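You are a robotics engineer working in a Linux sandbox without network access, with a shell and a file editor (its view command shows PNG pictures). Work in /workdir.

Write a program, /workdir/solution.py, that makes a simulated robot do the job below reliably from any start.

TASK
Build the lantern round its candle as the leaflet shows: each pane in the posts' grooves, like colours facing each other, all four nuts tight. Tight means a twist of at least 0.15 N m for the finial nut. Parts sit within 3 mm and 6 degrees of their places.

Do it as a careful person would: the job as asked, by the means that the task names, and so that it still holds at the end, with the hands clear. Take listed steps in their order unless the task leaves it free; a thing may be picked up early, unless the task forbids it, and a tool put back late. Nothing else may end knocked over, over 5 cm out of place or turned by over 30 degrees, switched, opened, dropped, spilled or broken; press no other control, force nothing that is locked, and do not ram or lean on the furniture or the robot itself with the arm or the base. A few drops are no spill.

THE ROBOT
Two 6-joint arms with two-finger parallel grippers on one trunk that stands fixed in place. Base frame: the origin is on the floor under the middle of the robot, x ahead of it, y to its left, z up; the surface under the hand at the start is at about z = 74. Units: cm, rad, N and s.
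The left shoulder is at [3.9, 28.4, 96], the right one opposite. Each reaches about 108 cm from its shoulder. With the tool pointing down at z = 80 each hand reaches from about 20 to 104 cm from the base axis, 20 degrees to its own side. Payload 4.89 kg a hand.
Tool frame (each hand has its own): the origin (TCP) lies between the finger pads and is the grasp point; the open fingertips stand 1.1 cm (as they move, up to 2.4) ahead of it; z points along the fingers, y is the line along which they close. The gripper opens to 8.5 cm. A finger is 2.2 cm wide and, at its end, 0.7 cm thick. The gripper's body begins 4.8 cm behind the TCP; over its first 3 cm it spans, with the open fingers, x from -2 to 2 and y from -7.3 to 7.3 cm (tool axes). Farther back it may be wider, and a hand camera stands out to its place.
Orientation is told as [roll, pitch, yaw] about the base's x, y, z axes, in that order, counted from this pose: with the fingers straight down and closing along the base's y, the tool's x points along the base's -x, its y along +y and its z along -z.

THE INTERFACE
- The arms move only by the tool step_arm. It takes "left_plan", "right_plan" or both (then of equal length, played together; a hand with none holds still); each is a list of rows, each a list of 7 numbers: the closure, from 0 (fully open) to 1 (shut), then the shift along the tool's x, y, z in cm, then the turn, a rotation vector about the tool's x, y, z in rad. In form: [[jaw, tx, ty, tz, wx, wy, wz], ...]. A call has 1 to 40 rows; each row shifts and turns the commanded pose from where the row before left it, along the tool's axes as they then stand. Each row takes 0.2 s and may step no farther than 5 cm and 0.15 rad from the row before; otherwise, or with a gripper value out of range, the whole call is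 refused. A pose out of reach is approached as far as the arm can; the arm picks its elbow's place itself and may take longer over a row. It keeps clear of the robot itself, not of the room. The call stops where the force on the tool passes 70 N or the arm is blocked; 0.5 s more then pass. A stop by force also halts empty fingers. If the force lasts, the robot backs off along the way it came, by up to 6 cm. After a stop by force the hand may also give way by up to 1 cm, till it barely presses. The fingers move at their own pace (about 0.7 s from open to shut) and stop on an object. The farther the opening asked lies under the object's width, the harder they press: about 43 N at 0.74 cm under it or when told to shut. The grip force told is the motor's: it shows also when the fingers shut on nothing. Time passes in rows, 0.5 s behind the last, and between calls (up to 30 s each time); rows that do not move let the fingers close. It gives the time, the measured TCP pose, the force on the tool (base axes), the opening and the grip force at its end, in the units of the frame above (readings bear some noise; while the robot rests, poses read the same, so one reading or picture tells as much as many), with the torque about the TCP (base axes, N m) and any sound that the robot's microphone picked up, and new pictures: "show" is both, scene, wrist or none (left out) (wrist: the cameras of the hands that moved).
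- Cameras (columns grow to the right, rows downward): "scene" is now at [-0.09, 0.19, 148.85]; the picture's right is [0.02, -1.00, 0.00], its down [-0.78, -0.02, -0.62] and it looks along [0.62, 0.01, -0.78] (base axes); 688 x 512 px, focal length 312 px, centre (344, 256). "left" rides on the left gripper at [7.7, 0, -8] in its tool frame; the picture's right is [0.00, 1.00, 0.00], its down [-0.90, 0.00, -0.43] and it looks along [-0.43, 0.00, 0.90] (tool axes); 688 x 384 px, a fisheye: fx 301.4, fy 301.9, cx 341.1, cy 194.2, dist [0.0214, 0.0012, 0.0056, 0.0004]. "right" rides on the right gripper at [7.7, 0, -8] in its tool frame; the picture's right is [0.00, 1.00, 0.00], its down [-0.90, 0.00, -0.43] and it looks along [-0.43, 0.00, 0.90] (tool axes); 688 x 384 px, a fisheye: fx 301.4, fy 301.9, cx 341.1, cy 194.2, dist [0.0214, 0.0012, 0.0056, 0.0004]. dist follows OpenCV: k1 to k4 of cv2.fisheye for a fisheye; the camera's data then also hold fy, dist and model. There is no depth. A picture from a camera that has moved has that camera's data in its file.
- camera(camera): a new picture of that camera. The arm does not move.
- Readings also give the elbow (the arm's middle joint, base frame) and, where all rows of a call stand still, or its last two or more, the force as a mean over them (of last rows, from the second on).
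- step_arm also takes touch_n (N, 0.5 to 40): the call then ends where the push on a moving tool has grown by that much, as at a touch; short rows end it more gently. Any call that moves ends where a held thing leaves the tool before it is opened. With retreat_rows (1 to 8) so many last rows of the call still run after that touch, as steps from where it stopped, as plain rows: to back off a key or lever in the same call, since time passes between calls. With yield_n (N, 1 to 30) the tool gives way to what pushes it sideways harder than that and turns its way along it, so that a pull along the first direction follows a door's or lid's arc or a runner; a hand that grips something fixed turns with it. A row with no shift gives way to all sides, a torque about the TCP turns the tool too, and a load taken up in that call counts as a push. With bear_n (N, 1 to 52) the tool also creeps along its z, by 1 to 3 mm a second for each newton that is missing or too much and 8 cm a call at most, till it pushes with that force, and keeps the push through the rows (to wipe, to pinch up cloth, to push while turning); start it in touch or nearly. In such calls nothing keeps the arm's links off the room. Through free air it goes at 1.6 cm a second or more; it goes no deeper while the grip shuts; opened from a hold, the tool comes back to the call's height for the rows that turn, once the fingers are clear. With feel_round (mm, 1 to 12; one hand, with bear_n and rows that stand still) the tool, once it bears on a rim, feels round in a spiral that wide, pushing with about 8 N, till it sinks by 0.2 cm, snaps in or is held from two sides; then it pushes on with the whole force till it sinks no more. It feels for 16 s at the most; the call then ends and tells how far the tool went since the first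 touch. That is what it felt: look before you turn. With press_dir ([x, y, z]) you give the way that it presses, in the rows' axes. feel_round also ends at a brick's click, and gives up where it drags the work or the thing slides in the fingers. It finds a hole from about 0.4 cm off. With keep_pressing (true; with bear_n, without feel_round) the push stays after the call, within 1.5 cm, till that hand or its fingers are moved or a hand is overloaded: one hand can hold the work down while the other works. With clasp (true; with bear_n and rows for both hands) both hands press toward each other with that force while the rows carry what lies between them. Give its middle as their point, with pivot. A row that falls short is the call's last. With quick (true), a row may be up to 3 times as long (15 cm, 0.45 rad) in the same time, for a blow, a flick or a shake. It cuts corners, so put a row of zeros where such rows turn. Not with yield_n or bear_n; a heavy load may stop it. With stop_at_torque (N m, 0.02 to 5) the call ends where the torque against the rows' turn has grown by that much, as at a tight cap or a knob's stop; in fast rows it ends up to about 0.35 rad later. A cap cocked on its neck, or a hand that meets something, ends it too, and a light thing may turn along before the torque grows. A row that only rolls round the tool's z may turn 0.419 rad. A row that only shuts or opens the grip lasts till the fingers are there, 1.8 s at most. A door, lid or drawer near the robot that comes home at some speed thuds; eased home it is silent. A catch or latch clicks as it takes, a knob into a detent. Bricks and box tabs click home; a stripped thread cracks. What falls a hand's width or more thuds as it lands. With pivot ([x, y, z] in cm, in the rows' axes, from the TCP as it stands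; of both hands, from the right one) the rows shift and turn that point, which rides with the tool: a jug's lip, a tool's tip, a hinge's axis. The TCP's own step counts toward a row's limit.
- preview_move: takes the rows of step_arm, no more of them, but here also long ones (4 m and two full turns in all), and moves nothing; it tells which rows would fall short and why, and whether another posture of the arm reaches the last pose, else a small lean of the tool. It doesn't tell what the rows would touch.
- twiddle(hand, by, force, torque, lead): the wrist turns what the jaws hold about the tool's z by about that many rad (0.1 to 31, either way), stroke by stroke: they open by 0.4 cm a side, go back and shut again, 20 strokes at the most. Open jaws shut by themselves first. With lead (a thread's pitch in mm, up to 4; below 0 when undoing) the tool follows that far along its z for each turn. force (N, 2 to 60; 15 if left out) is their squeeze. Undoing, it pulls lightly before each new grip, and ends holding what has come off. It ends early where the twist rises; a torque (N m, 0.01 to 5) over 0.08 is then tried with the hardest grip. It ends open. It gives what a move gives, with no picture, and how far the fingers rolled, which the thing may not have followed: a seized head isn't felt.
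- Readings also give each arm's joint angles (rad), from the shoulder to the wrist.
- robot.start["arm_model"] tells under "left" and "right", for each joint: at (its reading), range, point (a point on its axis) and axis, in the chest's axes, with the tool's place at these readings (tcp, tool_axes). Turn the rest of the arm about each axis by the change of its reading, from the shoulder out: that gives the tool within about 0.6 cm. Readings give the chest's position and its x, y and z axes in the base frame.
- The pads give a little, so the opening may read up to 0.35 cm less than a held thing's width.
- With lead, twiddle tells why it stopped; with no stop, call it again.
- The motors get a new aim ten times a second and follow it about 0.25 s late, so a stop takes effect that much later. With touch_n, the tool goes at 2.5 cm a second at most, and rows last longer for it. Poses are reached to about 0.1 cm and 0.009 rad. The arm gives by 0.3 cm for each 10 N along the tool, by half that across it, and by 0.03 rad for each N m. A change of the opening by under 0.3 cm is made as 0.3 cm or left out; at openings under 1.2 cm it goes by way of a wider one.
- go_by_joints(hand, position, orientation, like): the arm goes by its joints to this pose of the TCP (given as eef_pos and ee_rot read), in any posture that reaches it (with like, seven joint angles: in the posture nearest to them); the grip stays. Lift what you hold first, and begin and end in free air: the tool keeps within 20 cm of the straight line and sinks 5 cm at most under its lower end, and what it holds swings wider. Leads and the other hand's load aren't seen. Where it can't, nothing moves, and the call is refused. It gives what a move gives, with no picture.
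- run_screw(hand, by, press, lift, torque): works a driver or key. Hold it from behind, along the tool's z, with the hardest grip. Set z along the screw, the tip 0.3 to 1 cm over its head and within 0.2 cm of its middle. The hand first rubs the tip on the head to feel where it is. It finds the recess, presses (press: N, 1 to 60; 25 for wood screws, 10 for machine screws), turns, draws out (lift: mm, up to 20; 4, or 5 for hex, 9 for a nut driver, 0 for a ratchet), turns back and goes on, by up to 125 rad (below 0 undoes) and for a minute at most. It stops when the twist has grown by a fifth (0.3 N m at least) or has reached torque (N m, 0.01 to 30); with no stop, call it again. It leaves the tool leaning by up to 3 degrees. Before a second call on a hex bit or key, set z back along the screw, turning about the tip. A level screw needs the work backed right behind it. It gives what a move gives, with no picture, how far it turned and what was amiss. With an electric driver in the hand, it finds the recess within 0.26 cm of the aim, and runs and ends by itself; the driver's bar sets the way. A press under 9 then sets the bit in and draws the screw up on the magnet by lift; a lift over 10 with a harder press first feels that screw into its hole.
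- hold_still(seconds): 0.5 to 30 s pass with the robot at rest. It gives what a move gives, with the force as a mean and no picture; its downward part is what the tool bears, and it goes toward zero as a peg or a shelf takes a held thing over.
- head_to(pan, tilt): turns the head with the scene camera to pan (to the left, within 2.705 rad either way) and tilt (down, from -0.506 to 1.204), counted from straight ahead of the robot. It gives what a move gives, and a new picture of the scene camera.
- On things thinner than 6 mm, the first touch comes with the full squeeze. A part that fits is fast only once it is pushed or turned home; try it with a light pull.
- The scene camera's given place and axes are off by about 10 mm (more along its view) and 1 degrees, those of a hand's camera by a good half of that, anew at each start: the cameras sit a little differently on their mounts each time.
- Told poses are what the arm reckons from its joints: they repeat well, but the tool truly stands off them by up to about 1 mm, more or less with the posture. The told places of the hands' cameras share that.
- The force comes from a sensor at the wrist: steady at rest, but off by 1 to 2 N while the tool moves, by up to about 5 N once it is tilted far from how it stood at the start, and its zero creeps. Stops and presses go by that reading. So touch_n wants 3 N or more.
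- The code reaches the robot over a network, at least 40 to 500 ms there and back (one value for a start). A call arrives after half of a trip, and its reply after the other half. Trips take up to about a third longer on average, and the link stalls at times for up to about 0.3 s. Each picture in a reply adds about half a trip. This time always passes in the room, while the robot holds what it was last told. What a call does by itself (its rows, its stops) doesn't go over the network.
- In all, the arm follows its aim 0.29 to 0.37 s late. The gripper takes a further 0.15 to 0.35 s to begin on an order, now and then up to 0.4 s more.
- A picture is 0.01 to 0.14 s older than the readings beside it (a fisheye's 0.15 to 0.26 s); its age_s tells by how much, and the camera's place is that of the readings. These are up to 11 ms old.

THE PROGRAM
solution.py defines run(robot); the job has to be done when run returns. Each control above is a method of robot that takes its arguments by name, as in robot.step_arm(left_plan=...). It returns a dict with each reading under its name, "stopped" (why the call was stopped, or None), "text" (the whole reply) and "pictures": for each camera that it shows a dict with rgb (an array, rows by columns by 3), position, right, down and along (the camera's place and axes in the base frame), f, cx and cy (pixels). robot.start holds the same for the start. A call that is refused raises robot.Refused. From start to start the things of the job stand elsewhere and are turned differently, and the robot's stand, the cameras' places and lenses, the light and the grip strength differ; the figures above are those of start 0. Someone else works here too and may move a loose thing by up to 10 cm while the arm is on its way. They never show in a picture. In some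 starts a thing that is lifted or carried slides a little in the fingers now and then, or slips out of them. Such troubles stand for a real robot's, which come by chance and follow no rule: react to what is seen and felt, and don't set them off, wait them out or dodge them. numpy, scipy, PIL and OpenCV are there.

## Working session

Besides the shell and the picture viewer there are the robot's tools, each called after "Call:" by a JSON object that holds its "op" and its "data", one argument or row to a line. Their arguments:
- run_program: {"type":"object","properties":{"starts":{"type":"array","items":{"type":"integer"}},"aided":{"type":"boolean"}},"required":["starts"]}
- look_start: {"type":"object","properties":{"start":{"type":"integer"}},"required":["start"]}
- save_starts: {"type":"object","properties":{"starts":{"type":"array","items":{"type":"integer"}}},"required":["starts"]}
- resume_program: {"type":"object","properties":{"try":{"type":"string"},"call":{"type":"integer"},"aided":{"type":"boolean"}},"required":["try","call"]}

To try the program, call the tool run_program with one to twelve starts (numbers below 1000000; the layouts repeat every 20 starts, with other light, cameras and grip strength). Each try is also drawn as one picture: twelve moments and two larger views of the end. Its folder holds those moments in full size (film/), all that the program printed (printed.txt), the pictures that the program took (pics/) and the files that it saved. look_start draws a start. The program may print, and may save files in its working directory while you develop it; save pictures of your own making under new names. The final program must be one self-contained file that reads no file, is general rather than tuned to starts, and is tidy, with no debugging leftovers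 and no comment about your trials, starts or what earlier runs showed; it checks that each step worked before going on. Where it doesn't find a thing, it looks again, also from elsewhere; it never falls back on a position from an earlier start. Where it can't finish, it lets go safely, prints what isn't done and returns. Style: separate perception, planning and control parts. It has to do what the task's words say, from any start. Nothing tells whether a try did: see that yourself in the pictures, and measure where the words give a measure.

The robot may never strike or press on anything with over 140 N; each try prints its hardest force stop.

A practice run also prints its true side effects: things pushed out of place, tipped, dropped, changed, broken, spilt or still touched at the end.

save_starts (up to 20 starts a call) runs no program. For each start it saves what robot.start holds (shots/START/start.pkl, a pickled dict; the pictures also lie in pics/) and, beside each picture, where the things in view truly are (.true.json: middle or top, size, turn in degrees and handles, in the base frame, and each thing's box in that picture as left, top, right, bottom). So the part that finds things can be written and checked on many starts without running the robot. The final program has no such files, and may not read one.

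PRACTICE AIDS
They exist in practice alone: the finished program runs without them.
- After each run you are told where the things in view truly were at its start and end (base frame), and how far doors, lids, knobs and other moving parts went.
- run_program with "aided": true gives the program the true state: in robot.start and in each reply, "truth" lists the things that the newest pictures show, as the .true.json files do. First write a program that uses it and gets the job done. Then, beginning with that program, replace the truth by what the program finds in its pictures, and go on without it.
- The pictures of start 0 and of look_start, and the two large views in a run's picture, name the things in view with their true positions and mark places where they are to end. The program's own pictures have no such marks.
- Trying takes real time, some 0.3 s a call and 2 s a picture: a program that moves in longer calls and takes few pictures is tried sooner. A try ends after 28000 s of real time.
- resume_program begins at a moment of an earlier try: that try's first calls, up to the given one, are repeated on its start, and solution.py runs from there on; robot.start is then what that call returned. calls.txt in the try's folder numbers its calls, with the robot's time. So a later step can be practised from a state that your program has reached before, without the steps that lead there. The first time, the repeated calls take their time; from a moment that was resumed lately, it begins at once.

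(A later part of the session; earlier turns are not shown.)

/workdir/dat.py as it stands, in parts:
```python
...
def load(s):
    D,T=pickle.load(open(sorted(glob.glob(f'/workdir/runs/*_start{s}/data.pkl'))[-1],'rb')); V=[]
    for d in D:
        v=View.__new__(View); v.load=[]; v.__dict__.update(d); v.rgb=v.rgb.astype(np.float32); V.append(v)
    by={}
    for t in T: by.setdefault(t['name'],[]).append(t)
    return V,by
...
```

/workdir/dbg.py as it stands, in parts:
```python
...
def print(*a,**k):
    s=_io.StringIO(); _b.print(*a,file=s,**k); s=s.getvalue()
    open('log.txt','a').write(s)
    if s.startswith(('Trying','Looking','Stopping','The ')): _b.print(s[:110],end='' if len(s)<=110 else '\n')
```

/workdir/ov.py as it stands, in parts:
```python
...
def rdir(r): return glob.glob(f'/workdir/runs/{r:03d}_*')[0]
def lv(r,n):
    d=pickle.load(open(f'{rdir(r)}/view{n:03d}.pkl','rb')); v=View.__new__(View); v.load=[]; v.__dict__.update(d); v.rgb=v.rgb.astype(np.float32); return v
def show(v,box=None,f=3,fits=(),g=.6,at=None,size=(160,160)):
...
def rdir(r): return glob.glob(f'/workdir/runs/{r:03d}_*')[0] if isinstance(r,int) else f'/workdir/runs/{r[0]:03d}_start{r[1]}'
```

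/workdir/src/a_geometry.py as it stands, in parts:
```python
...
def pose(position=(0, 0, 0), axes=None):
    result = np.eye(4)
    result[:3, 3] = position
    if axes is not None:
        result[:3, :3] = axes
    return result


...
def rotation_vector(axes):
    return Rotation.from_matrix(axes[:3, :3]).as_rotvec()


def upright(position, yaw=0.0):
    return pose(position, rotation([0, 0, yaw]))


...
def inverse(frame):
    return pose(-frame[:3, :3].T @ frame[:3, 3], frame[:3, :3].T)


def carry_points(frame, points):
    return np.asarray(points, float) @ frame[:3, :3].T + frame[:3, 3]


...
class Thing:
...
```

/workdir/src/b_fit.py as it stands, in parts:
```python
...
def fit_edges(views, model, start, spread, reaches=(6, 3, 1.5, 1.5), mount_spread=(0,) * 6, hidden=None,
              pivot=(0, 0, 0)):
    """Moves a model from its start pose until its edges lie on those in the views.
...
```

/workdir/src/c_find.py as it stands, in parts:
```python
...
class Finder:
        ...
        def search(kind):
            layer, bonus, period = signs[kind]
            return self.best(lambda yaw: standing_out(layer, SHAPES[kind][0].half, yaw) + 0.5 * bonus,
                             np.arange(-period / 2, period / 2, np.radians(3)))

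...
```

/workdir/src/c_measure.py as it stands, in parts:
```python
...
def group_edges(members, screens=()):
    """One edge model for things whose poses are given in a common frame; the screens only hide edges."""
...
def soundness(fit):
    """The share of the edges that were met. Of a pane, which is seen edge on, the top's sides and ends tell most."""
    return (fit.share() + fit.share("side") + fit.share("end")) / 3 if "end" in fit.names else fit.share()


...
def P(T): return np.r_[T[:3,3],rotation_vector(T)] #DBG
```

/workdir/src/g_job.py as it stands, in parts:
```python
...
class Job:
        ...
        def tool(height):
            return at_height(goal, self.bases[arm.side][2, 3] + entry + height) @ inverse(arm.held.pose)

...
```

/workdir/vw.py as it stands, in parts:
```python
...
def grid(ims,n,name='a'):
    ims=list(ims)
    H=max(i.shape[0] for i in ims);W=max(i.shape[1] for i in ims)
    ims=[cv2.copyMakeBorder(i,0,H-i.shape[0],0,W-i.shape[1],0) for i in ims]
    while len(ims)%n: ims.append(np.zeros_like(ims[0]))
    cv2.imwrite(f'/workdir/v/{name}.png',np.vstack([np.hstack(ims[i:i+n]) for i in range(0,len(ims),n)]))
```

```bash
cd /workdir && sed -n 81,135p runs/020_start13/log.txt | cut -c1-180; ls runs/020_start13 | grep -v view; echo; sed -n 135,199p runs/020_start5/log.txt | grep -v "stroke 5" | cut -c1-700
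```

```text
   [view 63 t=590 look_over]      standing amber pane: 0.78 [-0.195 -0.046  0.024]
   t=589.9 right amber pane from [ 80.662 -23.787] yaw 2.69 tilt 0.0 to [-5.2  0.   1.2]
   [view 64 t=594 pick_up]      standing amber pane: 0.98 [ 0.266 -0.027  0.002]
   [view 65 t=608 line_up]      held amber pane: 0.98 [-0.021  0.048  0.028  0.002 -0.013 -0.004]
      lantern: 483 0.87 [-0.027  0.003 -0.006]
      lowered 6 0.017006471776895182 [0.1 0.2 0.7]
   [view 66 t=626 confirm]      standing amber pane: 1.00 [ 0.     0.018 -0.003]
      seated [ 0.     0.018 -0.003]
   [view 67 t=632 look_over]      standing amber pane: 0.97 [ 0.059 -0.065  0.025]
   t=631.5 right amber pane from [ 79.153 -27.528] yaw 2.7 tilt 0.2 to [ 5.2 -0.   1.2]
   [view 68 t=635 pick_up]      standing amber pane: 0.94 [ 0.003 -0.011  0.001]
   [view 69 t=649 line_up]      held amber pane: 1.00 [-0.008  0.05   0.089  0.001 -0.015 -0.006]
      lantern: 474 0.93 [ 0.036  0.005 -0.002]
      caught at 10.987732150896932 [ 0.4 -1.2  1.4]
      felt round 3.3256955540252875 [ 0.286  0.018  3.326 -0.007 -0.017  0.001] [ 0.08 -0.88  0.73]
      lowered 6 0.07569505957556544 [-0.3 -1.1  1.4]
   [view 70 t=678 locate_lantern]   [view 71 t=683 locate_lantern]   [view 72 t=689 locate_lantern]      located right: 1270 0.76 [ 0.006 -0.007 -0.001] True
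   [view 73 t=691 confirm]      standing amber pane: 0.98 [ 0.    -0.041  0.013]
      seated [ 0.    -0.041  0.013]
   [view 74 t=696 look_over]      standing violet pane: 0.99 [ 0.197 -0.067  0.026]
   t=696.3 right violet pane from [ 77.37  -31.111] yaw 2.7 tilt 0.0 to [0.  5.2 1.2]
   [view 75 t=700 pick_up]      standing violet pane: 0.97 [ 0.016 -0.01  -0.002]
   [view 76 t=714 line_up]      held violet pane: 0.92 [ 0.022  0.041  0.013 -0.001 -0.001 -0.004]
      lantern: 429 0.83 [ 0.017  0.047 -0.001]
      caught at 11.017009877463664 [0.2 0.3 0.7]
      felt round 3.108794847014096 [ 0.182  0.1    3.109  0.005 -0.017  0.002] [0.41 0.11 1.68]
      lowered 6 0.0791124482467751 [-0.1 -0.2  0.8]
   [view 77 t=756 locate_lantern]   [view 78 t=761 locate_lantern]   [view 79 t=766 locate_lantern]      located right: 1178 0.72 [-0.004  0.005 -0.   ] True
   [view 80 t=769 confirm]      standing violet pane: 0.98 [-0.001  0.083  0.008]
      seated [-0.001  0.083  0.008]
   [view 81 t=774 look_over]      standing violet pane: 1.00 [ 0.087 -0.071  0.023]
   t=774.5 right violet pane from [ 75.632 -34.719] yaw 2.69 tilt 0.0 to [-0.  -5.2  1.2]
   [view 82 t=778 pick_up]      standing violet pane: 0.98 [0.024 0.001 0.001]
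   [view 83 t=793 line_up]      held violet pane: 0.98 [ 0.013  0.043  0.024  0.    -0.006 -0.005]
      lantern: 384 0.81 [-0.014  0.001 -0.004]
      caught at 10.857495981546933 [-0.2  0.   1. ]
      felt round 3.0770046323730327 [ 0.255 -0.057  3.077 -0.004 -0.015  0.002] [-0.07  0.27  0.77]
      lowered 6 0.03682324364503131 [0.2 0.1 0.4]
   [view 84 t=831 locate_lantern]   [view 85 t=837 locate_lantern]   [view 86 t=844 locate_lantern]      located right: 1069 0.72 [0.012 0.009 0.   ] True
   [view 87 t=846 confirm]      standing violet pane: 1.00 [ 0.001 -0.066  0.007]
      seated [ 0.001 -0.066  0.007]
   [view 88 t=856 locate_lantern]   [view 89 t=861 locate_lantern]   [view 90 t=867 locate_lantern]      located right: 972 0.75 [-0.016  0.007  0.   ] False
   [view 91 t=874 look_over]      standing roof: 0.88 [ 0.055  0.221 -0.01 ]
   t=874.3 right roof from [63.222 18.476] yaw 2.71 tilt 0.0 to [ 0.   0.  12.2]
   [view 92 t=879 pick_up]      standing roof: 0.86 [-0.032 -0.019 -0.   ]
   [view 93 t=894 line_up]      held roof: 0.86 [-0.007  0.046  0.061  0.002 -0.002 -0.   ]
      lantern: 0 0.00 [0. 0. 0.]
   [view 94 t=903 confirm]      standing roof: 0.81 [ 0.008  0.018 -0.004]
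      seated [ 0.008  0.018 -0.004]
   [view 95 t=914 locate_lantern]   [view 96 t=919 locate_lantern]   [view 97 t=924 locate_lantern]      located right: 487 0.84 [ 0.032  0.006 -0.001] False
   [view 98 t=934 look_over]      standing nut: 1.00 [0.202 0.098 0.   ]
   t=933.7 right nut from [66.452 -2.402] yaw -0.0 tilt 0.0 to [ 5.2  5.2 12.5]
   [view 99 t=940 pick_up]      standing nut: 0.77 [-0.026  0.038  0.   ]
   [view 100 t=957 line_up]      held nut: 0.90 [-0.021  0.047]
      lantern: 173 0.77 [ 0.025 -0.015  0.   ]
calls.txt
film
film.png
log.txt
pics
printed.txt
solution.py

   t=999.8 left nut from [71.89  14.278] yaw -0.0 tilt 0.0 to [-5.2 -5.2 12.5]
   [view 96 t=1006 pick_up]      standing nut: 1.00 [-0.013  0.005  0.   ]
   [view 97 t=1022 line_up]      held nut: 0.87 [-0.019 -0.038]
      lantern: 163 0.85 [ 0.01   0.075 -0.002]
      nut touch [70.827 -7.673 87.222]
      stroke -5.2 [70.88 -7.68 89.71] [-3.6  0.   1.7] 0.02 2.39 None
      pull True [70.88 -7.68 89.71] [-0.4 -0.5  0.9]
      seated [0. 0. 0.]
      stroke -5.21 [70.86 -7.69 89.18] [0.4 0.3 3.7] 0.03 2.56 None
      stroke -5.21 [70.86 -7.67 89.18] [ 0.3 -0.1  3.1] 0.0 2.39 None
      stroke -5.2 [70.86 -7.68 89.2 ] [ 0.  -0.2  3.4] 0.02 2.56 None
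      stroke -5.21 [70.85 -7.68 89.18] [0.2 0.  2.4] 0.01 2.39 None
      stroke -5.21 [70.88 -7.67 89.15] [-0.2  0.2  2.7] -0.01 2.6 None
      stroke -5.2 [70.86 -7.67 89.17] [0.4 0.  0.5] 0.0 2.39 None
      stroke -2.57 [70.8  -7.67 89.18] [0.  1.7 0.3] -0.06 2.56 stopped in row 8 (left hand): the torque grew by the amount asked; the commanded pose is now the measured one
      tighten -0.05      tighten -0.11      tighten 0.05      tighten 0.07      tighten 0.1      tighten 0.08      tighten 0.13      tighten 0.11      tighten 0.15      tighten 0.19      tighten 0.22      tighten 0.28      tighten 0.26      tighten 0.18      tighten 0.14      tighten 0.13      tighten 0.1      tighten 0.09      tighten 0.06      tighten 0.06      tighten 0.01      tighten -0.03      tighten -0.08      tighten -0.12      tighten 0.06      tighten 0.23      tighten 0.19      tighten 0.19      tighten 0.14      tighten 0.11      stroke -0.32 [70.82 -7.62 89.24] [0.1 0.  0.5] 0.04 2.52 stopped in row 3 (left hand): the torque grew by the amount asked; the commanded pose is now t
      tighten 0.27      tighten 0.2      tighten 0.17      tighten 0.14      tighten 0.14      tighten 0.1      tighten 0.05      tighten 0.04      tighten -0.01      tighten -0.07      tighten -0.08      tighten -0.11      tighten 0.13      tighten 0.22      tighten 0.23      tighten 0.16      tighten 0.16      tighten 0.13      tighten 0.08      tighten 0.07      tighten 0.08      tighten 0.01      tighten -0.08      tighten -0.05      tighten -0.13      tighten 0.08      tighten 0.23      tighten 0.26      tighten 0.18      tighten 0.21      stroke -0.44 [70.85 -7.68 89.26] [-2.8  2.6  0.7] 0.11 2.56 stopped in row 3 (left hand): the torque grew by the amount asked; the commanded pose is 
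      tighten 0.26      tighten 0.28      tighten 0.25      tighten 0.23      tighten 0.21      tighten 0.16      tighten 0.14      tighten 0.09      tighten 0.07      tighten 0.03      tighten 0.0      tighten -0.03      tighten -0.09      tighten 0.17      tighten 0.29      tighten 0.24      tighten 0.24      tighten 0.18      tighten 0.18      tighten 0.14      tighten 0.09      tighten 0.03      tighten 0.06      tighten -0.02      tighten -0.02      tighten -0.06      tighten 0.11      tighten 0.26      tighten 0.26      tighten 0.22      stroke -0.44 [70.8  -7.63 89.28] [-0.6  0.   0.8] 0.07 2.52 stopped in row 3 (left hand): the torque grew by the amount asked; the commanded pose is n
      tighten 0.02      tighten 0.29      tighten 0.21      tighten 0.19      tighten 0.2      tighten 0.13      tighten 0.11      tighten 0.08      tighten 0.04      tighten 0.0      tighten -0.01      tighten -0.06      tighten -0.08      tighten -0.07      tighten 0.26      tighten 0.22      tighten 0.21      tighten 0.22      tighten 0.13      tighten 0.1      tighten 0.05      tighten 0.08      tighten 0.04      tighten -0.02      tighten -0.08      tighten -0.06      tighten -0.12      tighten 0.1      tighten 0.27      tighten 0.23      stroke -0.44 [70.84 -7.63 89.18] [-0.1  1.5 -0.4] 0.06 2.48 stopped in row 3 (left hand): the torque grew by the amount asked; the commanded pose is n
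      tighten -0.08      tighten 0.19      tighten 0.29      tighten 0.24      tighten 0.25      tighten 0.16      tighten 0.16      tighten 0.12      tighten 0.05      tighten 0.08      tighten 0.03      tighten -0.01      tighten -0.06      tighten -0.11      tighten 0.09      tighten 0.25      tighten 0.19      tighten 0.15      tighten 0.17      tighten 0.11      tighten 0.13      tighten 0.12      tighten 0.07      tighten 0.04      tighten -0.02      tighten -0.05      tighten -0.15      tighten -0.01      tighten 0.3
      turned 40.629000000000005
   [view 98 t=1478 look_over]      standing nut: 1.00 [-0.028 -0.168  0.   ]
   t=1478.0 right nut from [ 66.722 -34.668] yaw -0.0 tilt 0.0 to [-5.2  5.2 12.5]
   [view 99 t=1483 pick_up]      standing nut: 1.00 [0.011 0.031 0.   ]
   [view 100 t=1500 line_up]      held nut: 0.95 [-0.008  0.005]
      lantern: 88 0.70 [-0.002  0.014 -0.005]
      nut touch [70.851  2.721 87.212]
      pull True [70.84  2.65 89.78] [-0.1 -0.7 -0.7]
      seated [0. 0. 0.]
      stroke 2.31 [70.93  2.76 89.26] [-0.9 -0.1  0.8] -0.04 2.56 stopped in row 7 (right hand): the torque grew by the amount asked; the commanded pose is now the measured one
      tighten 0.07      tighten 0.1      tighten 0.13      tighten 0.19      tighten 0.23      tighten 0.25      tighten 0.2      tighten 0.18      tighten 0.15      tighten 0.17      tighten 0.1      tighten 0.12      tighten 0.09      tighten 0.05      tighten 0.01      tighten -0.04      tighten -0.09      tighten 0.03      tighten 0.22      tighten 0.23      tighten 0.22      tighten 0.21      tighten 0.17      tighten 0.16      tighten 0.11      tighten 0.08      tighten 0.06      tighten 0.03      tighten -0.04      tighten -0.03      stroke 0.1 [70.89  2.69 89.27] [0.7 1.5 1.5] 0.02 2.6 stopped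 in row 2 (right hand): the torque grew by the amount asked; the commanded pose is now the m
      tighten 0.05      tighten 0.01      tighten -0.07      tighten -0.05      tighten -0.11      tighten 0.19      tighten 0.26      tighten 0.23      tighten 0.2      tighten 0.16      tighten 0.1      tighten 0.12      tighten 0.09      tighten 0.06      tighten 0.02      tighten -0.03      tighten -0.07      tighten -0.11      tighten 0.13      tighten 0.27      tighten 0.22      tighten 0.16      tighten 0.17      tighten 0.17      tighten 0.15      tighten 0.11      tighten 0.04      tighten 0.02      tighten 0.02      tighten -0.05      stroke 0.01 [70.87  2.72 89.25] [ 0.2 -0.2  0.4] 0.0 2.56 stopped in row 2 (right hand): the torque grew by the amount asked; the commanded pose is n
      tighten 0.03      tighten 0.02      tighten -0.01      tighten -0.05      tighten -0.1      tighten 0.1      tighten 0.26      tighten 0.27      tighten 0.21      tighten 0.19      tighten 0.2      tighten 0.16      tighten 0.1      tighten 0.07      tighten 0.03      tighten 0.0      tighten -0.05      tighten -0.1      tighten -0.06      tighten 0.25      tighten 0.25      tighten 0.17      tighten 0.18      tighten 0.15      tighten 0.14      tighten 0.14      tighten 0.05      tighten 0.05      tighten 0.01      tighten -0.01      stroke 0.01 [70.95  2.69 89.33] [-0.7 -1.   0.5] -0.01 2.56 stopped in row 2 (right hand): the torque grew by the amount asked; the commanded pose is now
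      tighten 0.02      tighten 0.02      tighten -0.03      tighten -0.04      tighten -0.08      tighten -0.13      tighten 0.2      tighten 0.27      tighten 0.21      tighten 0.19      tighten 0.19      tighten 0.12      tighten 0.13      tighten 0.09      tighten 0.05      tighten 0.02      tighten -0.02      tighten -0.06      tighten -0.11      tighten 0.13      tighten 0.27      tighten 0.22      tighten 0.21      tighten 0.12      tighten 0.16      tighten 0.08      tighten 0.08      tighten 0.05      tighten 0.03      tighten -0.01      stroke 0.05 [70.9   2.72 89.27] [ 0.5 -0.4  0.6] 0.05 2.56 stopped in row 2 (right hand): the torque grew by the amount asked; the commanded pose i
      tighten 0.09      tighten 0.05      tighten 0.02      tighten -0.03      tighten -0.08      tighten -0.1      tighten 0.0      tighten 0.24      tighten 0.23      tighten 0.22      tighten 0.18      tighten 0.16      tighten 0.13      tighten 0.08      tighten 0.06      tighten -0.04      tighten -0.01      tighten -0.07      tighten -0.1      tighten 0.0      tighten 0.2      tighten 0.26      tighten 0.21      tighten 0.16      tighten 0.14      tighten 0.13      tighten 0.13      tighten 0.05      tighten 0.03      tighten -0.01      stroke 0.02 [70.96  2.73 89.22] [-0.8 -1.1  0. ] 0.04 2.52 stopped in row 2 (right hand): the torque grew by the amount asked; the commanded pose is no
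      tighten 0.07      tighten 0.04      tighten 0.01      tighten -0.05      tighten -0.02      tighten -0.13      tighten -0.05      tighten 0.28      tighten 0.27      tighten 0.24      tighten 0.19      tighten 0.14      tighten 0.12      tighten 0.13      tighten 0.07      tighten 0.07      tighten 0.01      tighten -0.01      tighten -0.07      tighten -0.12      tighten 0.21      tighten 0.28      tighten 0.19      tighten 0.23      tighten 0.16      tighten 0.12      tighten 0.14      tighten 0.05      tighten -0.02      tighten 0.03      stroke 0.05 [70.9   2.71 89.28] [0.4 0.9 0.5] 0.1 2.52 stopped in row 2 (right hand): the torque grew by the amount asked; the commanded pose is n
      tighten 0.07      tighten 0.1      tighten 0.04      tighten 0.02      tighten -0.03      tighten -0.03      tighten -0.13      tighten 0.17      tighten 0.3
      turned 38.980999999999995
   [view 101 t=2051 look_over]      standing nut: 1.00 [-0.018  0.088  0.   ]
   t=2051.3 right nut from [51.732 -5.412] yaw 1.31 tilt 0.0 to [ 5.2 -5.2 12.5]
   [view 102 t=2057 pick_up]      standing nut: 1.00 [-0.009  0.062  0.   ]
   [view 103 t=2074 line_up]      held nut: 0.76 [-0.056 -0.012]
      lantern: 128 0.88 [-0.043  0.038 -0.01 ]
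      nut touch [81.267 -7.734 87.242]
      pull True [81.22 -7.74 89.75] [-0.8 -1.6 -0.5]
      seated [0. 0. 0.]
      stroke 2.39 [81.33 -7.71 89.16] [-0.1 -1.5  0. ] -0.25 2.39 stopped in row 8 (right hand): the torque grew by the amount asked; the commanded pose is now the measured one
      tighten 0.19      tighten 0.14      tighten 0.12      tighten 0.1      tighten 0.07      tighten 0.06      tighten -0.01      tighten -0.03      tighten -0.09      tighten -0.04      tighten 0.27      tighten 0.26      tighten 0.24      tighten 0.18      tighten 0.14      tighten 0.15      tighten 0.13      tighten 0.1      tighten -0.01      tighten 0.01      tighten -0.04      tighten -0.04      tighten -0.09      tighten 0.13      tighten 0.29      tighten 0.19      tighten 0.14      tighten 0.16      tighten 0.13      tighten 0.09      stroke 0.27 [81.28 -7.77 89.25] [-0.7 -0.8  1.1] 0.1 2.52 stopped in row 3 (right hand): the torque grew by the amount asked; the commanded pose is 
      tighten 0.2      tighten 0.18      tighten 0.18      tighten 0.16      tighten 0.13      tighten 0.08      tighten 0.05      tighten 0.01      tighten -0.04      tighten -0.08      tighten 0.02      tighten 0.32
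      turned 39.089
The lantern is built, and its four nuts are tight.
```

```bash
cd /workdir && cat truthtab.py | head -30; cat > m32.py <<'E'
from ov import *
from c_measure import *
import re,sys
r=(20,13)
ims=[]
base=None
for l in open(rdir(r)+'/log.txt'):
    m=re.search(r'calibration right \S+ \[(.*?)\]',l)
    if m: a=np.array(m[1].split(),float); base=upright(a[:3],a[5])
print(P(base))
for n in (46,60,61,66,70,71,73,77,78,80,84,85,87,89):
    v=lv(r,n)
    ims.append(show(v,at=carry_points(base,[5.2,5.2,12.2]),size=(70,70),f=4))
    cv2.putText(ims[-1],str(n),(5,20),0,.7,(0,0,255),2)
grid(ims,5)
E
python3 m32.py; cat vw.py | head -20
```

```text
import json,glob
def truth(s):
    T={}
    for f in glob.glob(f'/workdir/shots/{s}/pics/*.true.json'):
        for t in json.load(open(f))['things']:
            T[(t['name'],tuple(t['centre']))]=t
    by={}
    for k,t in sorted(T.items()):
        by.setdefault(t['name'],[]).append(t)
    return by
if __name__=='__main__':
  for s in range(20):
    by=truth(s)
    f=lambda n:' '.join('(%.0f,%.0f%s)'%(t['centre'][0],t['centre'][1],'' if n in('finial nut','lantern candle') else ',%d'%t['yaw']) for t in by.get(n,[]))
    print(s,'B',f('lantern base'),'PB',f('peg board'),'RK',f('pane rack'),'RF',f('lantern roof'),'C',f('lantern candle'),'N',f('finial nut'),[k for k in by if k not in('lantern base','peg board','pane rack','lantern roof','lantern candle','finial nut','amber pane','violet pane','grooved post')], set(tuple(t['size']) for l in by.values() for t in l if t['name'] in ('lantern candle','grooved post','amber pane')))
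[80.9   -7.382 74.039  0.     0.     0.001]
import pickle,cv2,numpy as np
def load(r): 
    import glob
    return pickle.load(open(glob.glob(f'/workdir/runs/{r:03d}_*/shots.pkl')[0],'rb'))
def z(im,x0,y0,w,h,f,g=.6):
    a=im[y0:y0+h,x0:x0+w,::-1]
    a=(255*(a/255.)**g).astype(np.uint8)
    return cv2.resize(a,None,fx=f,fy=f,interpolation=cv2.INTER_CUBIC)
def grid(ims,n,name='a'):
    ims=list(ims)
    H=max(i.shape[0] for i in ims);W=max(i.shape[1] for i in ims)
    ims=[cv2.copyMakeBorder(i,0,H-i.shape[0],0,W-i.shape[1],0) for i in ims]
    while len(ims)%n: ims.append(np.zeros_like(ims[0]))
    cv2.imwrite(f'/workdir/v/{name}.png',np.vstack([np.hstack(ims[i:i+n]) for i in range(0,len(ims),n)]))
```

View /workdir/v/a.png

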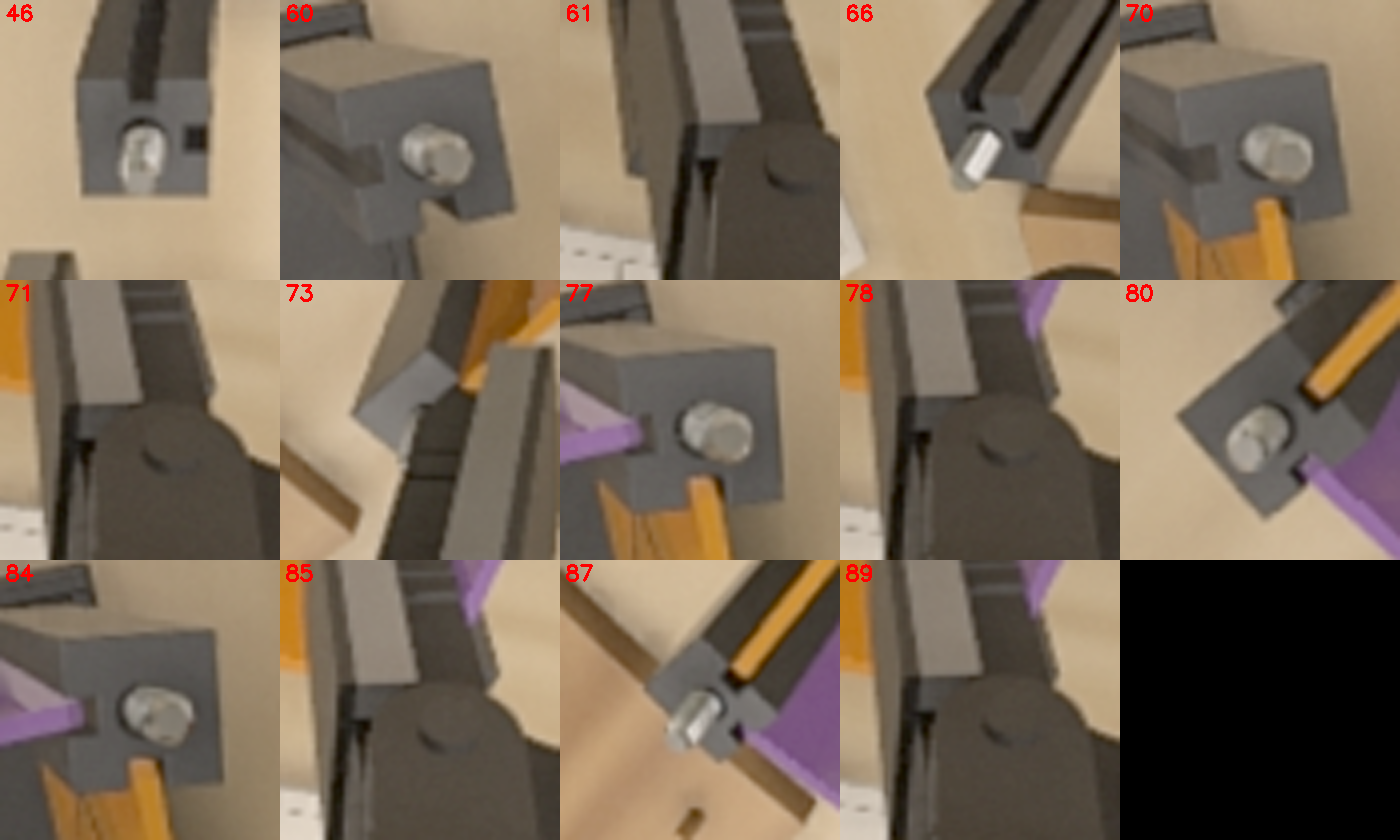

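```bash
cd /workdir && cat > m33.py <<'E'
from ov import *
from c_measure import *
import c_measure,re,sys,os
for r in [(20,s) for s in (3,4,5,8,9,10,11,13)]+[(19,s) for s in range(1,9)]:
    L=open(rdir(r)+'/log.txt').read().split('\n')
    for i,l in enumerate(L):
        m=re.search(r'\[view (\d+) t=\d+ line_up\]\s+held (\w+) pane',l)
        if not m: continue
        v=lv(r,int(m[1])); held=Thing(*v.held)
        mod=group_edges([held])
        f1=fit_edges([v],mod,v.tool,(0.3,0.05,0.02,0.005,0.001,0.005),(6,3,2,1.5))
        f2=fit_edges([v],mod,v.tool,(0.3,0.05,0.02,0.005,0.03,0.005),(6,3,2,1.5))
        def foot(f): 
            d=inverse(v.tool@held.pose)@f.pose@held.pose
            return d[0,3], rotation_vector(d)[1]
        ev=[x.strip()[:60] for x in L[i+1:i+5] if 'felt round' in x or 'lowered 9' in x]
        pk=[re.search(r'\[\s*(\S+)',x.split('pane:')[1])[1] for x in L[i-3:i] if 'standing' in x]
        print(r,v.side[0],m[1],m[2][0],'x %.2f'%foot(f1)[0],'| x %.2f pitch %.3f'%foot(f2),'%.2f'%soundness(f2),'dirx %+.0f'%held.pose[0,0],'pk',pk,ev)
E
python3 m33.py
```

```text
(20, 3) r 52 a x -0.03 | x 0.12 pitch -0.012 0.92 dirx -1 pk ['-0.166', '-0.02'] []
(20, 3) r 56 a x 0.00 | x 0.19 pitch -0.012 0.90 dirx -1 pk ['-0.152', '-0.012'] []
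(20, 3) r 60 v x -0.02 | x 0.18 pitch -0.013 0.91 dirx -1 pk ['-0.222', '0.004'] ['felt round 3.2603703045110137 [-0.294 -0.004  3.26   0.     ']
(20, 3) r 67 v x -0.04 | x 0.19 pitch -0.018 0.88 dirx -1 pk ['-0.156', '-0.01'] []
(20, 4) r 54 a x 0.01 | x 0.09 pitch -0.009 1.00 dirx -1 pk ['-0.199', '0.004'] []
(20, 4) r 58 a x 0.02 | x 0.09 pitch -0.009 1.00 dirx -1 pk ['-0.165', '-0.027'] []
(20, 4) r 62 v x -0.06 | x 0.45 pitch -0.042 0.93 dirx -1 pk ['-0.239', '0.015'] []
(20, 4) r 66 v x -0.01 | x 0.07 pitch -0.008 0.99 dirx -1 pk ['-0.232', '0.126'] []
(20, 5) r 53 a x -0.01 | x -0.07 pitch 0.008 0.96 dirx -1 pk ['-0.133', '0.003'] ['lowered 9 0.6700000898023433 [ 1.3 -1.1  1.1]']
(20, 5) r 68 a x 0.02 | x 0.09 pitch -0.008 0.98 dirx -1 pk ['-0.061', '-0.017'] []
(20, 5) r 72 a x 0.04 | x 0.14 pitch -0.010 1.00 dirx -1 pk ['-0.1', '-0.013'] []
(20, 5) r 76 v x -0.03 | x 0.03 pitch -0.007 0.98 dirx -1 pk ['-0.075', '0.028'] []
(20, 5) r 80 v x -0.01 | x 0.14 pitch -0.012 1.00 dirx -1 pk ['-0.101', '0.015'] []
(20, 8) r 67 a x -0.04 | x 0.08 pitch -0.009 1.00 dirx -1 pk ['-0.272', '0.041'] []
(20, 8) r 71 a x 0.01 | x 0.14 pitch -0.010 0.98 dirx -1 pk ['-0.245', '-0.013'] ['felt round 3.4989487618392445 [-0.304 -0.078  3.499 -0.009  ']
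(20, 8) r 78 v x 0.04 | x 0.06 pitch -0.001 0.91 dirx +1 pk ['0.084', '-0.028'] []
(20, 8) r 82 v x 0.02 | x -0.06 pitch 0.006 0.97 dirx +1 pk ['-0.255', '0.218'] ['felt round 3.3403358391093434 [ 0.292 -0.014  3.34  -0.    -']
(20, 9) r 55 a x 0.04 | x 0.11 pitch -0.010 1.00 dirx -1 pk ['-0.061', '0.002'] []
(20, 9) r 59 a x 0.00 | x 0.07 pitch -0.010 0.99 dirx -1 pk ['-0.13', '-0.025'] []
(20, 9) r 63 v x -0.04 | x 0.11 pitch -0.012 0.96 dirx -1 pk ['-0.07', '0.033'] []
(20, 9) r 67 v x -0.03 | x 0.08 pitch -0.011 0.97 dirx -1 pk ['-0.04', '0.005'] ['felt round 3.2338531524580674 [-0.217 -0.205  3.234 -0.014  ']
(20, 10) r 52 a x 0.04 | x 0.13 pitch -0.010 1.00 dirx -1 pk ['-0.127', '-0.019'] []
(20, 10) r 56 a x -0.05 | x 0.09 pitch -0.012 1.00 dirx -1 pk ['-0.163', '0.022'] ['felt round 3.4949863370956677 [-0.243 -0.049  3.495 -0.003  ']
(20, 10) r 63 v x 0.04 | x 0.01 pitch 0.003 0.97 dirx +1 pk ['0.125', '0.004'] []
(20, 10) r 67 v x 0.02 | x -0.06 pitch 0.008 0.92 dirx +1 pk ['0.153', '-0.008'] []
(20, 11) r 52 a x 0.05 | x 0.15 pitch -0.009 1.00 dirx -1 pk ['-0.148', '-0.03'] ['felt round 3.3068142530292306 [-0.389  0.009  3.307 -0.009  ']
(20, 11) r 59 a x -0.06 | x 0.11 pitch -0.012 1.00 dirx -1 pk ['-0.079', '0.029'] []
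(20, 11) r 63 v x 0.01 | x 0.06 pitch -0.004 0.93 dirx -1 pk ['-0.089', '-0.029'] []
(20, 11) r 67 v x -0.01 | x 0.12 pitch -0.009 0.99 dirx -1 pk ['-0.032', '0.031'] []
(20, 13) r 65 a x 0.02 | x -0.16 pitch 0.014 0.98 dirx +1 pk ['-0.195', '0.266'] []
(20, 13) r 69 a x 0.09 | x -0.18 pitch 0.016 1.00 dirx +1 pk ['0.059', '0.003'] ['felt round 3.3256955540252875 [ 0.286  0.018  3.326 -0.007 -']
(20, 13) r 76 v x 0.03 | x -0.19 pitch 0.017 1.00 dirx +1 pk ['0.197', '0.016'] ['felt round 3.108794847014096 [ 0.182  0.1    3.109  0.005 -0']
(20, 13) r 83 v x 0.04 | x -0.13 pitch 0.014 0.98 dirx +1 pk ['0.087', '0.024'] ['felt round 3.0770046323730327 [ 0.255 -0.057  3.077 -0.004 -']
(19, 1) r 52 a x -0.01 | x 0.09 pitch -0.009 0.98 dirx -1 pk ['-0.379', '-0.006'] []
(19, 1) r 53 a x -0.03 | x -0.02 pitch -0.002 0.98 dirx -1 pk ['-0.006'] []
(19, 1) r 57 a x -0.06 | x 0.07 pitch -0.010 1.00 dirx -1 pk ['-0.336', '0.065'] []
(19, 1) r 58 a x -0.03 | x -0.02 pitch -0.001 1.00 dirx -1 pk ['0.065'] []
(19, 1) r 62 v x -0.08 | x 0.14 pitch -0.015 1.00 dirx -1 pk ['-0.191', '0.007'] []
(19, 1) r 63 v x -0.04 | x -0.07 pitch 0.002 1.00 dirx -1 pk ['0.007'] []
(19, 1) r 67 v x -0.07 | x 0.14 pitch -0.015 1.00 dirx -1 pk ['-0.091', '0.007'] []
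(19, 1) r 68 v x -0.01 | x 0.05 pitch -0.006 1.00 dirx -1 pk ['0.007'] []
(19, 2) l 89 a x -0.01 | x -0.12 pitch 0.008 1.00 dirx +1 pk ['0.128', '-0.011'] []
(19, 2) l 90 a x 0.01 | x 0.00 pitch 0.003 1.00 dirx +1 pk ['-0.011'] []
(19, 2) r 94 a x -0.02 | x 0.05 pitch -0.008 0.93 dirx -1 pk ['-0.199', '0.024'] ['felt round 3.110632736301014 [ 0.207  0.199  3.111  0.007 -0']
(19, 2) r 95 a x -0.05 | x -0.05 pitch 0.000 0.93 dirx -1 pk ['0.024'] ['felt round 3.110632736301014 [ 0.207  0.199  3.111  0.007 -0']
(19, 2) r 99 v x -0.07 | x 0.14 pitch -0.013 0.98 dirx -1 pk ['-0.326', '0.006'] ['felt round 3.16001689454977 [ 0.196 -0.004  3.16  -0.012 -0.']
(19, 2) r 100 v x -0.02 | x -0.01 pitch -0.002 1.00 dirx -1 pk ['0.006'] ['felt round 3.16001689454977 [ 0.196 -0.004  3.16  -0.012 -0.']
(19, 2) r 104 v x -0.02 | x 0.14 pitch -0.011 0.98 dirx -1 pk ['-0.393', '-0.02'] []
(19, 2) r 105 v x -0.02 | x 0.06 pitch -0.007 0.98 dirx -1 pk ['-0.02'] []
(19, 6) r 71 a x -0.13 | x 0.05 pitch -0.015 1.00 dirx -1 pk ['-0.432', '0.036'] []
(19, 6) r 72 a x -0.02 | x -0.02 pitch -0.001 1.00 dirx -1 pk ['0.036'] []
(19, 6) r 90 a x -0.07 | x 0.08 pitch -0.013 1.00 dirx -1 pk ['-0.206', '0.026'] []
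(19, 6) r 91 a x -0.02 | x -0.02 pitch -0.001 1.00 dirx -1 pk ['0.026'] []
(19, 7) l 53 a x -0.11 | x 0.16 pitch -0.015 0.97 dirx -1 pk ['-0.434', '-0.008'] []
(19, 7) l 54 a x -0.01 | x -0.01 pitch -0.002 0.95 dirx -1 pk ['-0.008'] []
(19, 7) r 58 a x -0.01 | x 0.11 pitch -0.011 0.94 dirx -1 pk ['-0.353', '-0.022'] ['felt round 3.252098922469713 [ 0.206 -0.073  3.252  0.003 -0']
(19, 7) r 59 a x -0.03 | x -0.03 pitch 0.000 0.94 dirx -1 pk ['-0.022'] ['felt round 3.252098922469713 [ 0.206 -0.073  3.252  0.003 -0']
(19, 7) l 63 v x -0.09 | x 0.16 pitch -0.016 0.78 dirx -1 pk ['-0.35', '0.006'] []
(19, 7) l 64 v x -0.05 | x -0.04 pitch -0.002 0.99 dirx -1 pk ['0.006'] []
(19, 7) r 82 v x -0.02 | x 0.17 pitch -0.016 0.87 dirx -1 pk ['-0.24', '-0.004'] []
(19, 7) r 83 v x -0.03 | x -0.04 pitch 0.002 0.97 dirx -1 pk ['-0.004'] []
```

```bash
cd /workdir && python3 -c "
import json
for t in json.load(open('shots/13/pics/000_right.true.json'))['things']: print(t)
" | cut -c1-300; grep -h "felt round" runs/020_*/log.txt runs/019_*/log.txt | cut -c1-150
```

```text
{'name': 'lantern candle', 'centre': [93.0, -30.5, 76.9], 'size': [4.4, 4.4, 5.8], 'yaw': -36.0, 'tilt': 0, 'foot_top_z': [74.0, 79.8], 'box': [377, 308, 408, 348]}
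{'name': 'grooved post', 'centre': [84.4, 19.1, 80.9], 'size': [2.0, 2.0, 11.0], 'yaw': -93.0, 'tilt': 0, 'foot_top_z': [75.4, 86.4], 'box': [601, 252, 655, 312]}
{'name': 'grooved post', 'centre': [84.0, 12.5, 80.9], 'size': [2.0, 2.0, 11.0], 'yaw': -93.0, 'tilt': 0, 'foot_top_z': [75.4, 86.4], 'box': [584, 254, 638, 315]}
{'name': 'grooved post', 'centre': [91.0, 18.8, 80.9], 'size': [2.0, 2.0, 11.0], 'yaw': -93.0, 'tilt': 0, 'foot_top_z': [75.4, 86.4], 'box': [587, 275, 640, 335]}
{'name': 'grooved post', 'centre': [90.6, 12.2, 80.9], 'size': [2.0, 2.0, 11.0], 'yaw': -93.0, 'tilt': 0, 'foot_top_z': [75.4, 86.4], 'box': [568, 278, 622, 340]}
{'name': 'amber pane', 'centre': [80.9, -24.0, 80.2], 'size': [9.0, 0.3, 10.8], 'yaw': -26.0, 'tilt': 0, 'foot_top_z': [74.8, 85.6], 'box': [430, 305, 450, 336]}
{'name': 'violet pane', 'centre': [75.6, -34.7, 80.2], 'size': [9.0, 0.3, 10.8], 'yaw': -26.0, 'tilt': 0, 'foot_top_z': [74.8, 85.6], 'box': [359, 223, 405, 315]}
{'name': 'amber pane', 'centre': [79.1, -27.6, 80.2], 'size': [9.0, 0.3, 10.8], 'yaw': -26.0, 'tilt': 0, 'foot_top_z': [74.8, 85.6], 'box': [407, 244, 443, 330]}
{'name': 'violet pane', 'centre': [77.4, -31.2, 80.2], 'size': [9.0, 0.3, 10.8], 'yaw': -26.0, 'tilt': 0, 'foot_top_z': [74.8, 85.6], 'box': [384, 233, 433, 323]}
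{'name': 'lantern roof', 'centre': [63.4, 18.4, 76.1], 'size': [13.2, 13.2, 4.2], 'yaw': -70.0, 'tilt': 0, 'foot_top_z': [74.0, 78.2], 'box': [614, 119, 668, 210]}
{'name': 'finial nut', 'centre': [66.5, -2.5, 75.1], 'size': [2.6, 2.6, 2.2], 'yaw': -25.0, 'tilt': 0, 'foot_top_z': [74.0, 76.2], 'box': [561, 175, 578, 193]}
{'name': 'finial nut', 'centre': [101.5, -41.0, 75.1], 'size': [2.6, 2.6, 2.2], 'yaw': -133.0, 'tilt': 0, 'foot_top_z': [74.0, 76.2], 'box': [326, 340, 340, 354]}
{'name': 'finial nut', 'centre': [61.2, -23.1, 75.1], 'size': [2.6, 2.6, 2.2], 'yaw': 98.0, 'tilt': 0, 'foot_top_z': [74.0, 76.2], 'box': [454, 133, 477, 157]}
{'name': 'finial nut', 'centre': [93.0, -13.8, 75.1], 'size': [2.6, 2.6, 2.2], 'yaw': -3.0, 'tilt': 0, 'foot_top_z': [74.0, 76.2]}
{'name': 'pane rack', 'centre': [78.2, -29.4, 75.7], 'size': [16.0, 10.0, 3.4], 'yaw': -116.0, 'tilt': 0, 'foot_top_z': [74.0, 77.4], 'box': [345, 204, 473, 275]}
      felt round 3.4949863370956677 [-0.243 -0.049  3.495 -0.003  0.026 -0.001] [ 0.48  1.   -0.58]
      felt round 3.3068142530292306 [-0.389  0.009  3.307 -0.009  0.027  0.004] [0.2  0.71 0.91]
      felt round 3.3256955540252875 [ 0.286  0.018  3.326 -0.007 -0.017  0.001] [ 0.08 -0.88  0.73]
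      felt round 3.108794847014096 [ 0.182  0.1    3.109  0.005 -0.017  0.002] [0.41 0.11 1.68]
      felt round 3.0770046323730327 [ 0.255 -0.057  3.077 -0.004 -0.015  0.002] [-0.07  0.27  0.77]
      felt round 3.2603703045110137 [-0.294 -0.004  3.26   0.     0.019 -0.002] [ 0.75 -0.22  0.35]
      felt round 3.4989487618392445 [-0.304 -0.078  3.499 -0.009  0.023  0.007] [-0.61 -0.66 -0.19]
      felt round 3.3403358391093434 [ 0.292 -0.014  3.34  -0.    -0.03  -0.002] [-0.35 -0.24 -0.16]
      felt round 3.2338531524580674 [-0.217 -0.205  3.234 -0.014  0.017 -0.002] [0.08 0.54 0.23]
      felt round 3.110632736301014 [ 0.207  0.199  3.111  0.007 -0.015  0.001] [-0.24 -1.07  0.75]
      felt round 3.16001689454977 [ 0.196 -0.004  3.16  -0.012 -0.018 -0.001] [-0.39 -0.71  1.73]
      felt round 0.3841553781234097 [-0.008 -0.2    0.384 -0.002  0.021 -0.021] [0.44 0.23 3.75]
      felt round 0.30949883549632773 [-0.083 -0.245  0.309  0.011 -0.027 -0.017] [-0.14 -0.06  3.81]
      felt round 0.06631820456590276 [-0.135 -0.24   0.066  0.007  0.011  0.009] [-0.38 -0.73  3.85]
      felt round 4.4681315714855 [ 0.268  0.105  4.468  0.006 -0.012  0.003] [0.12 0.17 0.71]
      felt round 0.35945290374662875 [ 0.197 -0.043  0.359 -0.009  0.017 -0.002] [ 0.41 -1.07  3.2 ]
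      felt round 0.30675247204715106 [ 0.156  0.076  0.307 -0.007  0.003  0.004] [ 0.75 -0.27  3.49]
      felt round 0.33262628935472094 [ 0.163  0.108  0.333 -0.011  0.     0.005] [ 0.66 -0.29  3.47]
      felt round 0.27436769975901143 [-0.013 -0.03   0.274  0.003 -0.023 -0.029] [-0.12  0.03  3.23]
      felt round 0.31124203590866273 [ 0.161  0.035  0.311 -0.009  0.005  0.014] [ 0.98 -0.19  4.38]
      felt round 3.252098922469713 [ 0.206 -0.073  3.252  0.003 -0.01   0.   ] [-0.01  0.83  1.45]
      felt round 0.28525469224537403 [ 0.098 -0.017  0.285 -0.    -0.    -0.   ] [0.17 0.56 3.43]
```

```bash
cd /workdir && cat > m34.py <<'E'
from ov import *
from c_measure import *
ims=[]
for r,n in (((20,13),69),((20,13),76),((20,9),55),((20,11),52),((20,10),63)):
    v=lv(r,n); held=Thing(*v.held)
    T=v.tool@held.pose; s=np.sign(held.pose[0,0])
    for p in ([4.5*s,0,0],[4.5*s,0,10.8],[-4.5*s,0,10.8]):
        ims.append(show(v,at=carry_points(T,p),size=(30,30),f=9,fits=[(group_edges([held]),v.tool)],g=.8))
ims=[ims[i*3+j] for j in range(3) for i in range(5)]
grid(ims,5)
E
python3 m34.py
```

```text
(no output)
```

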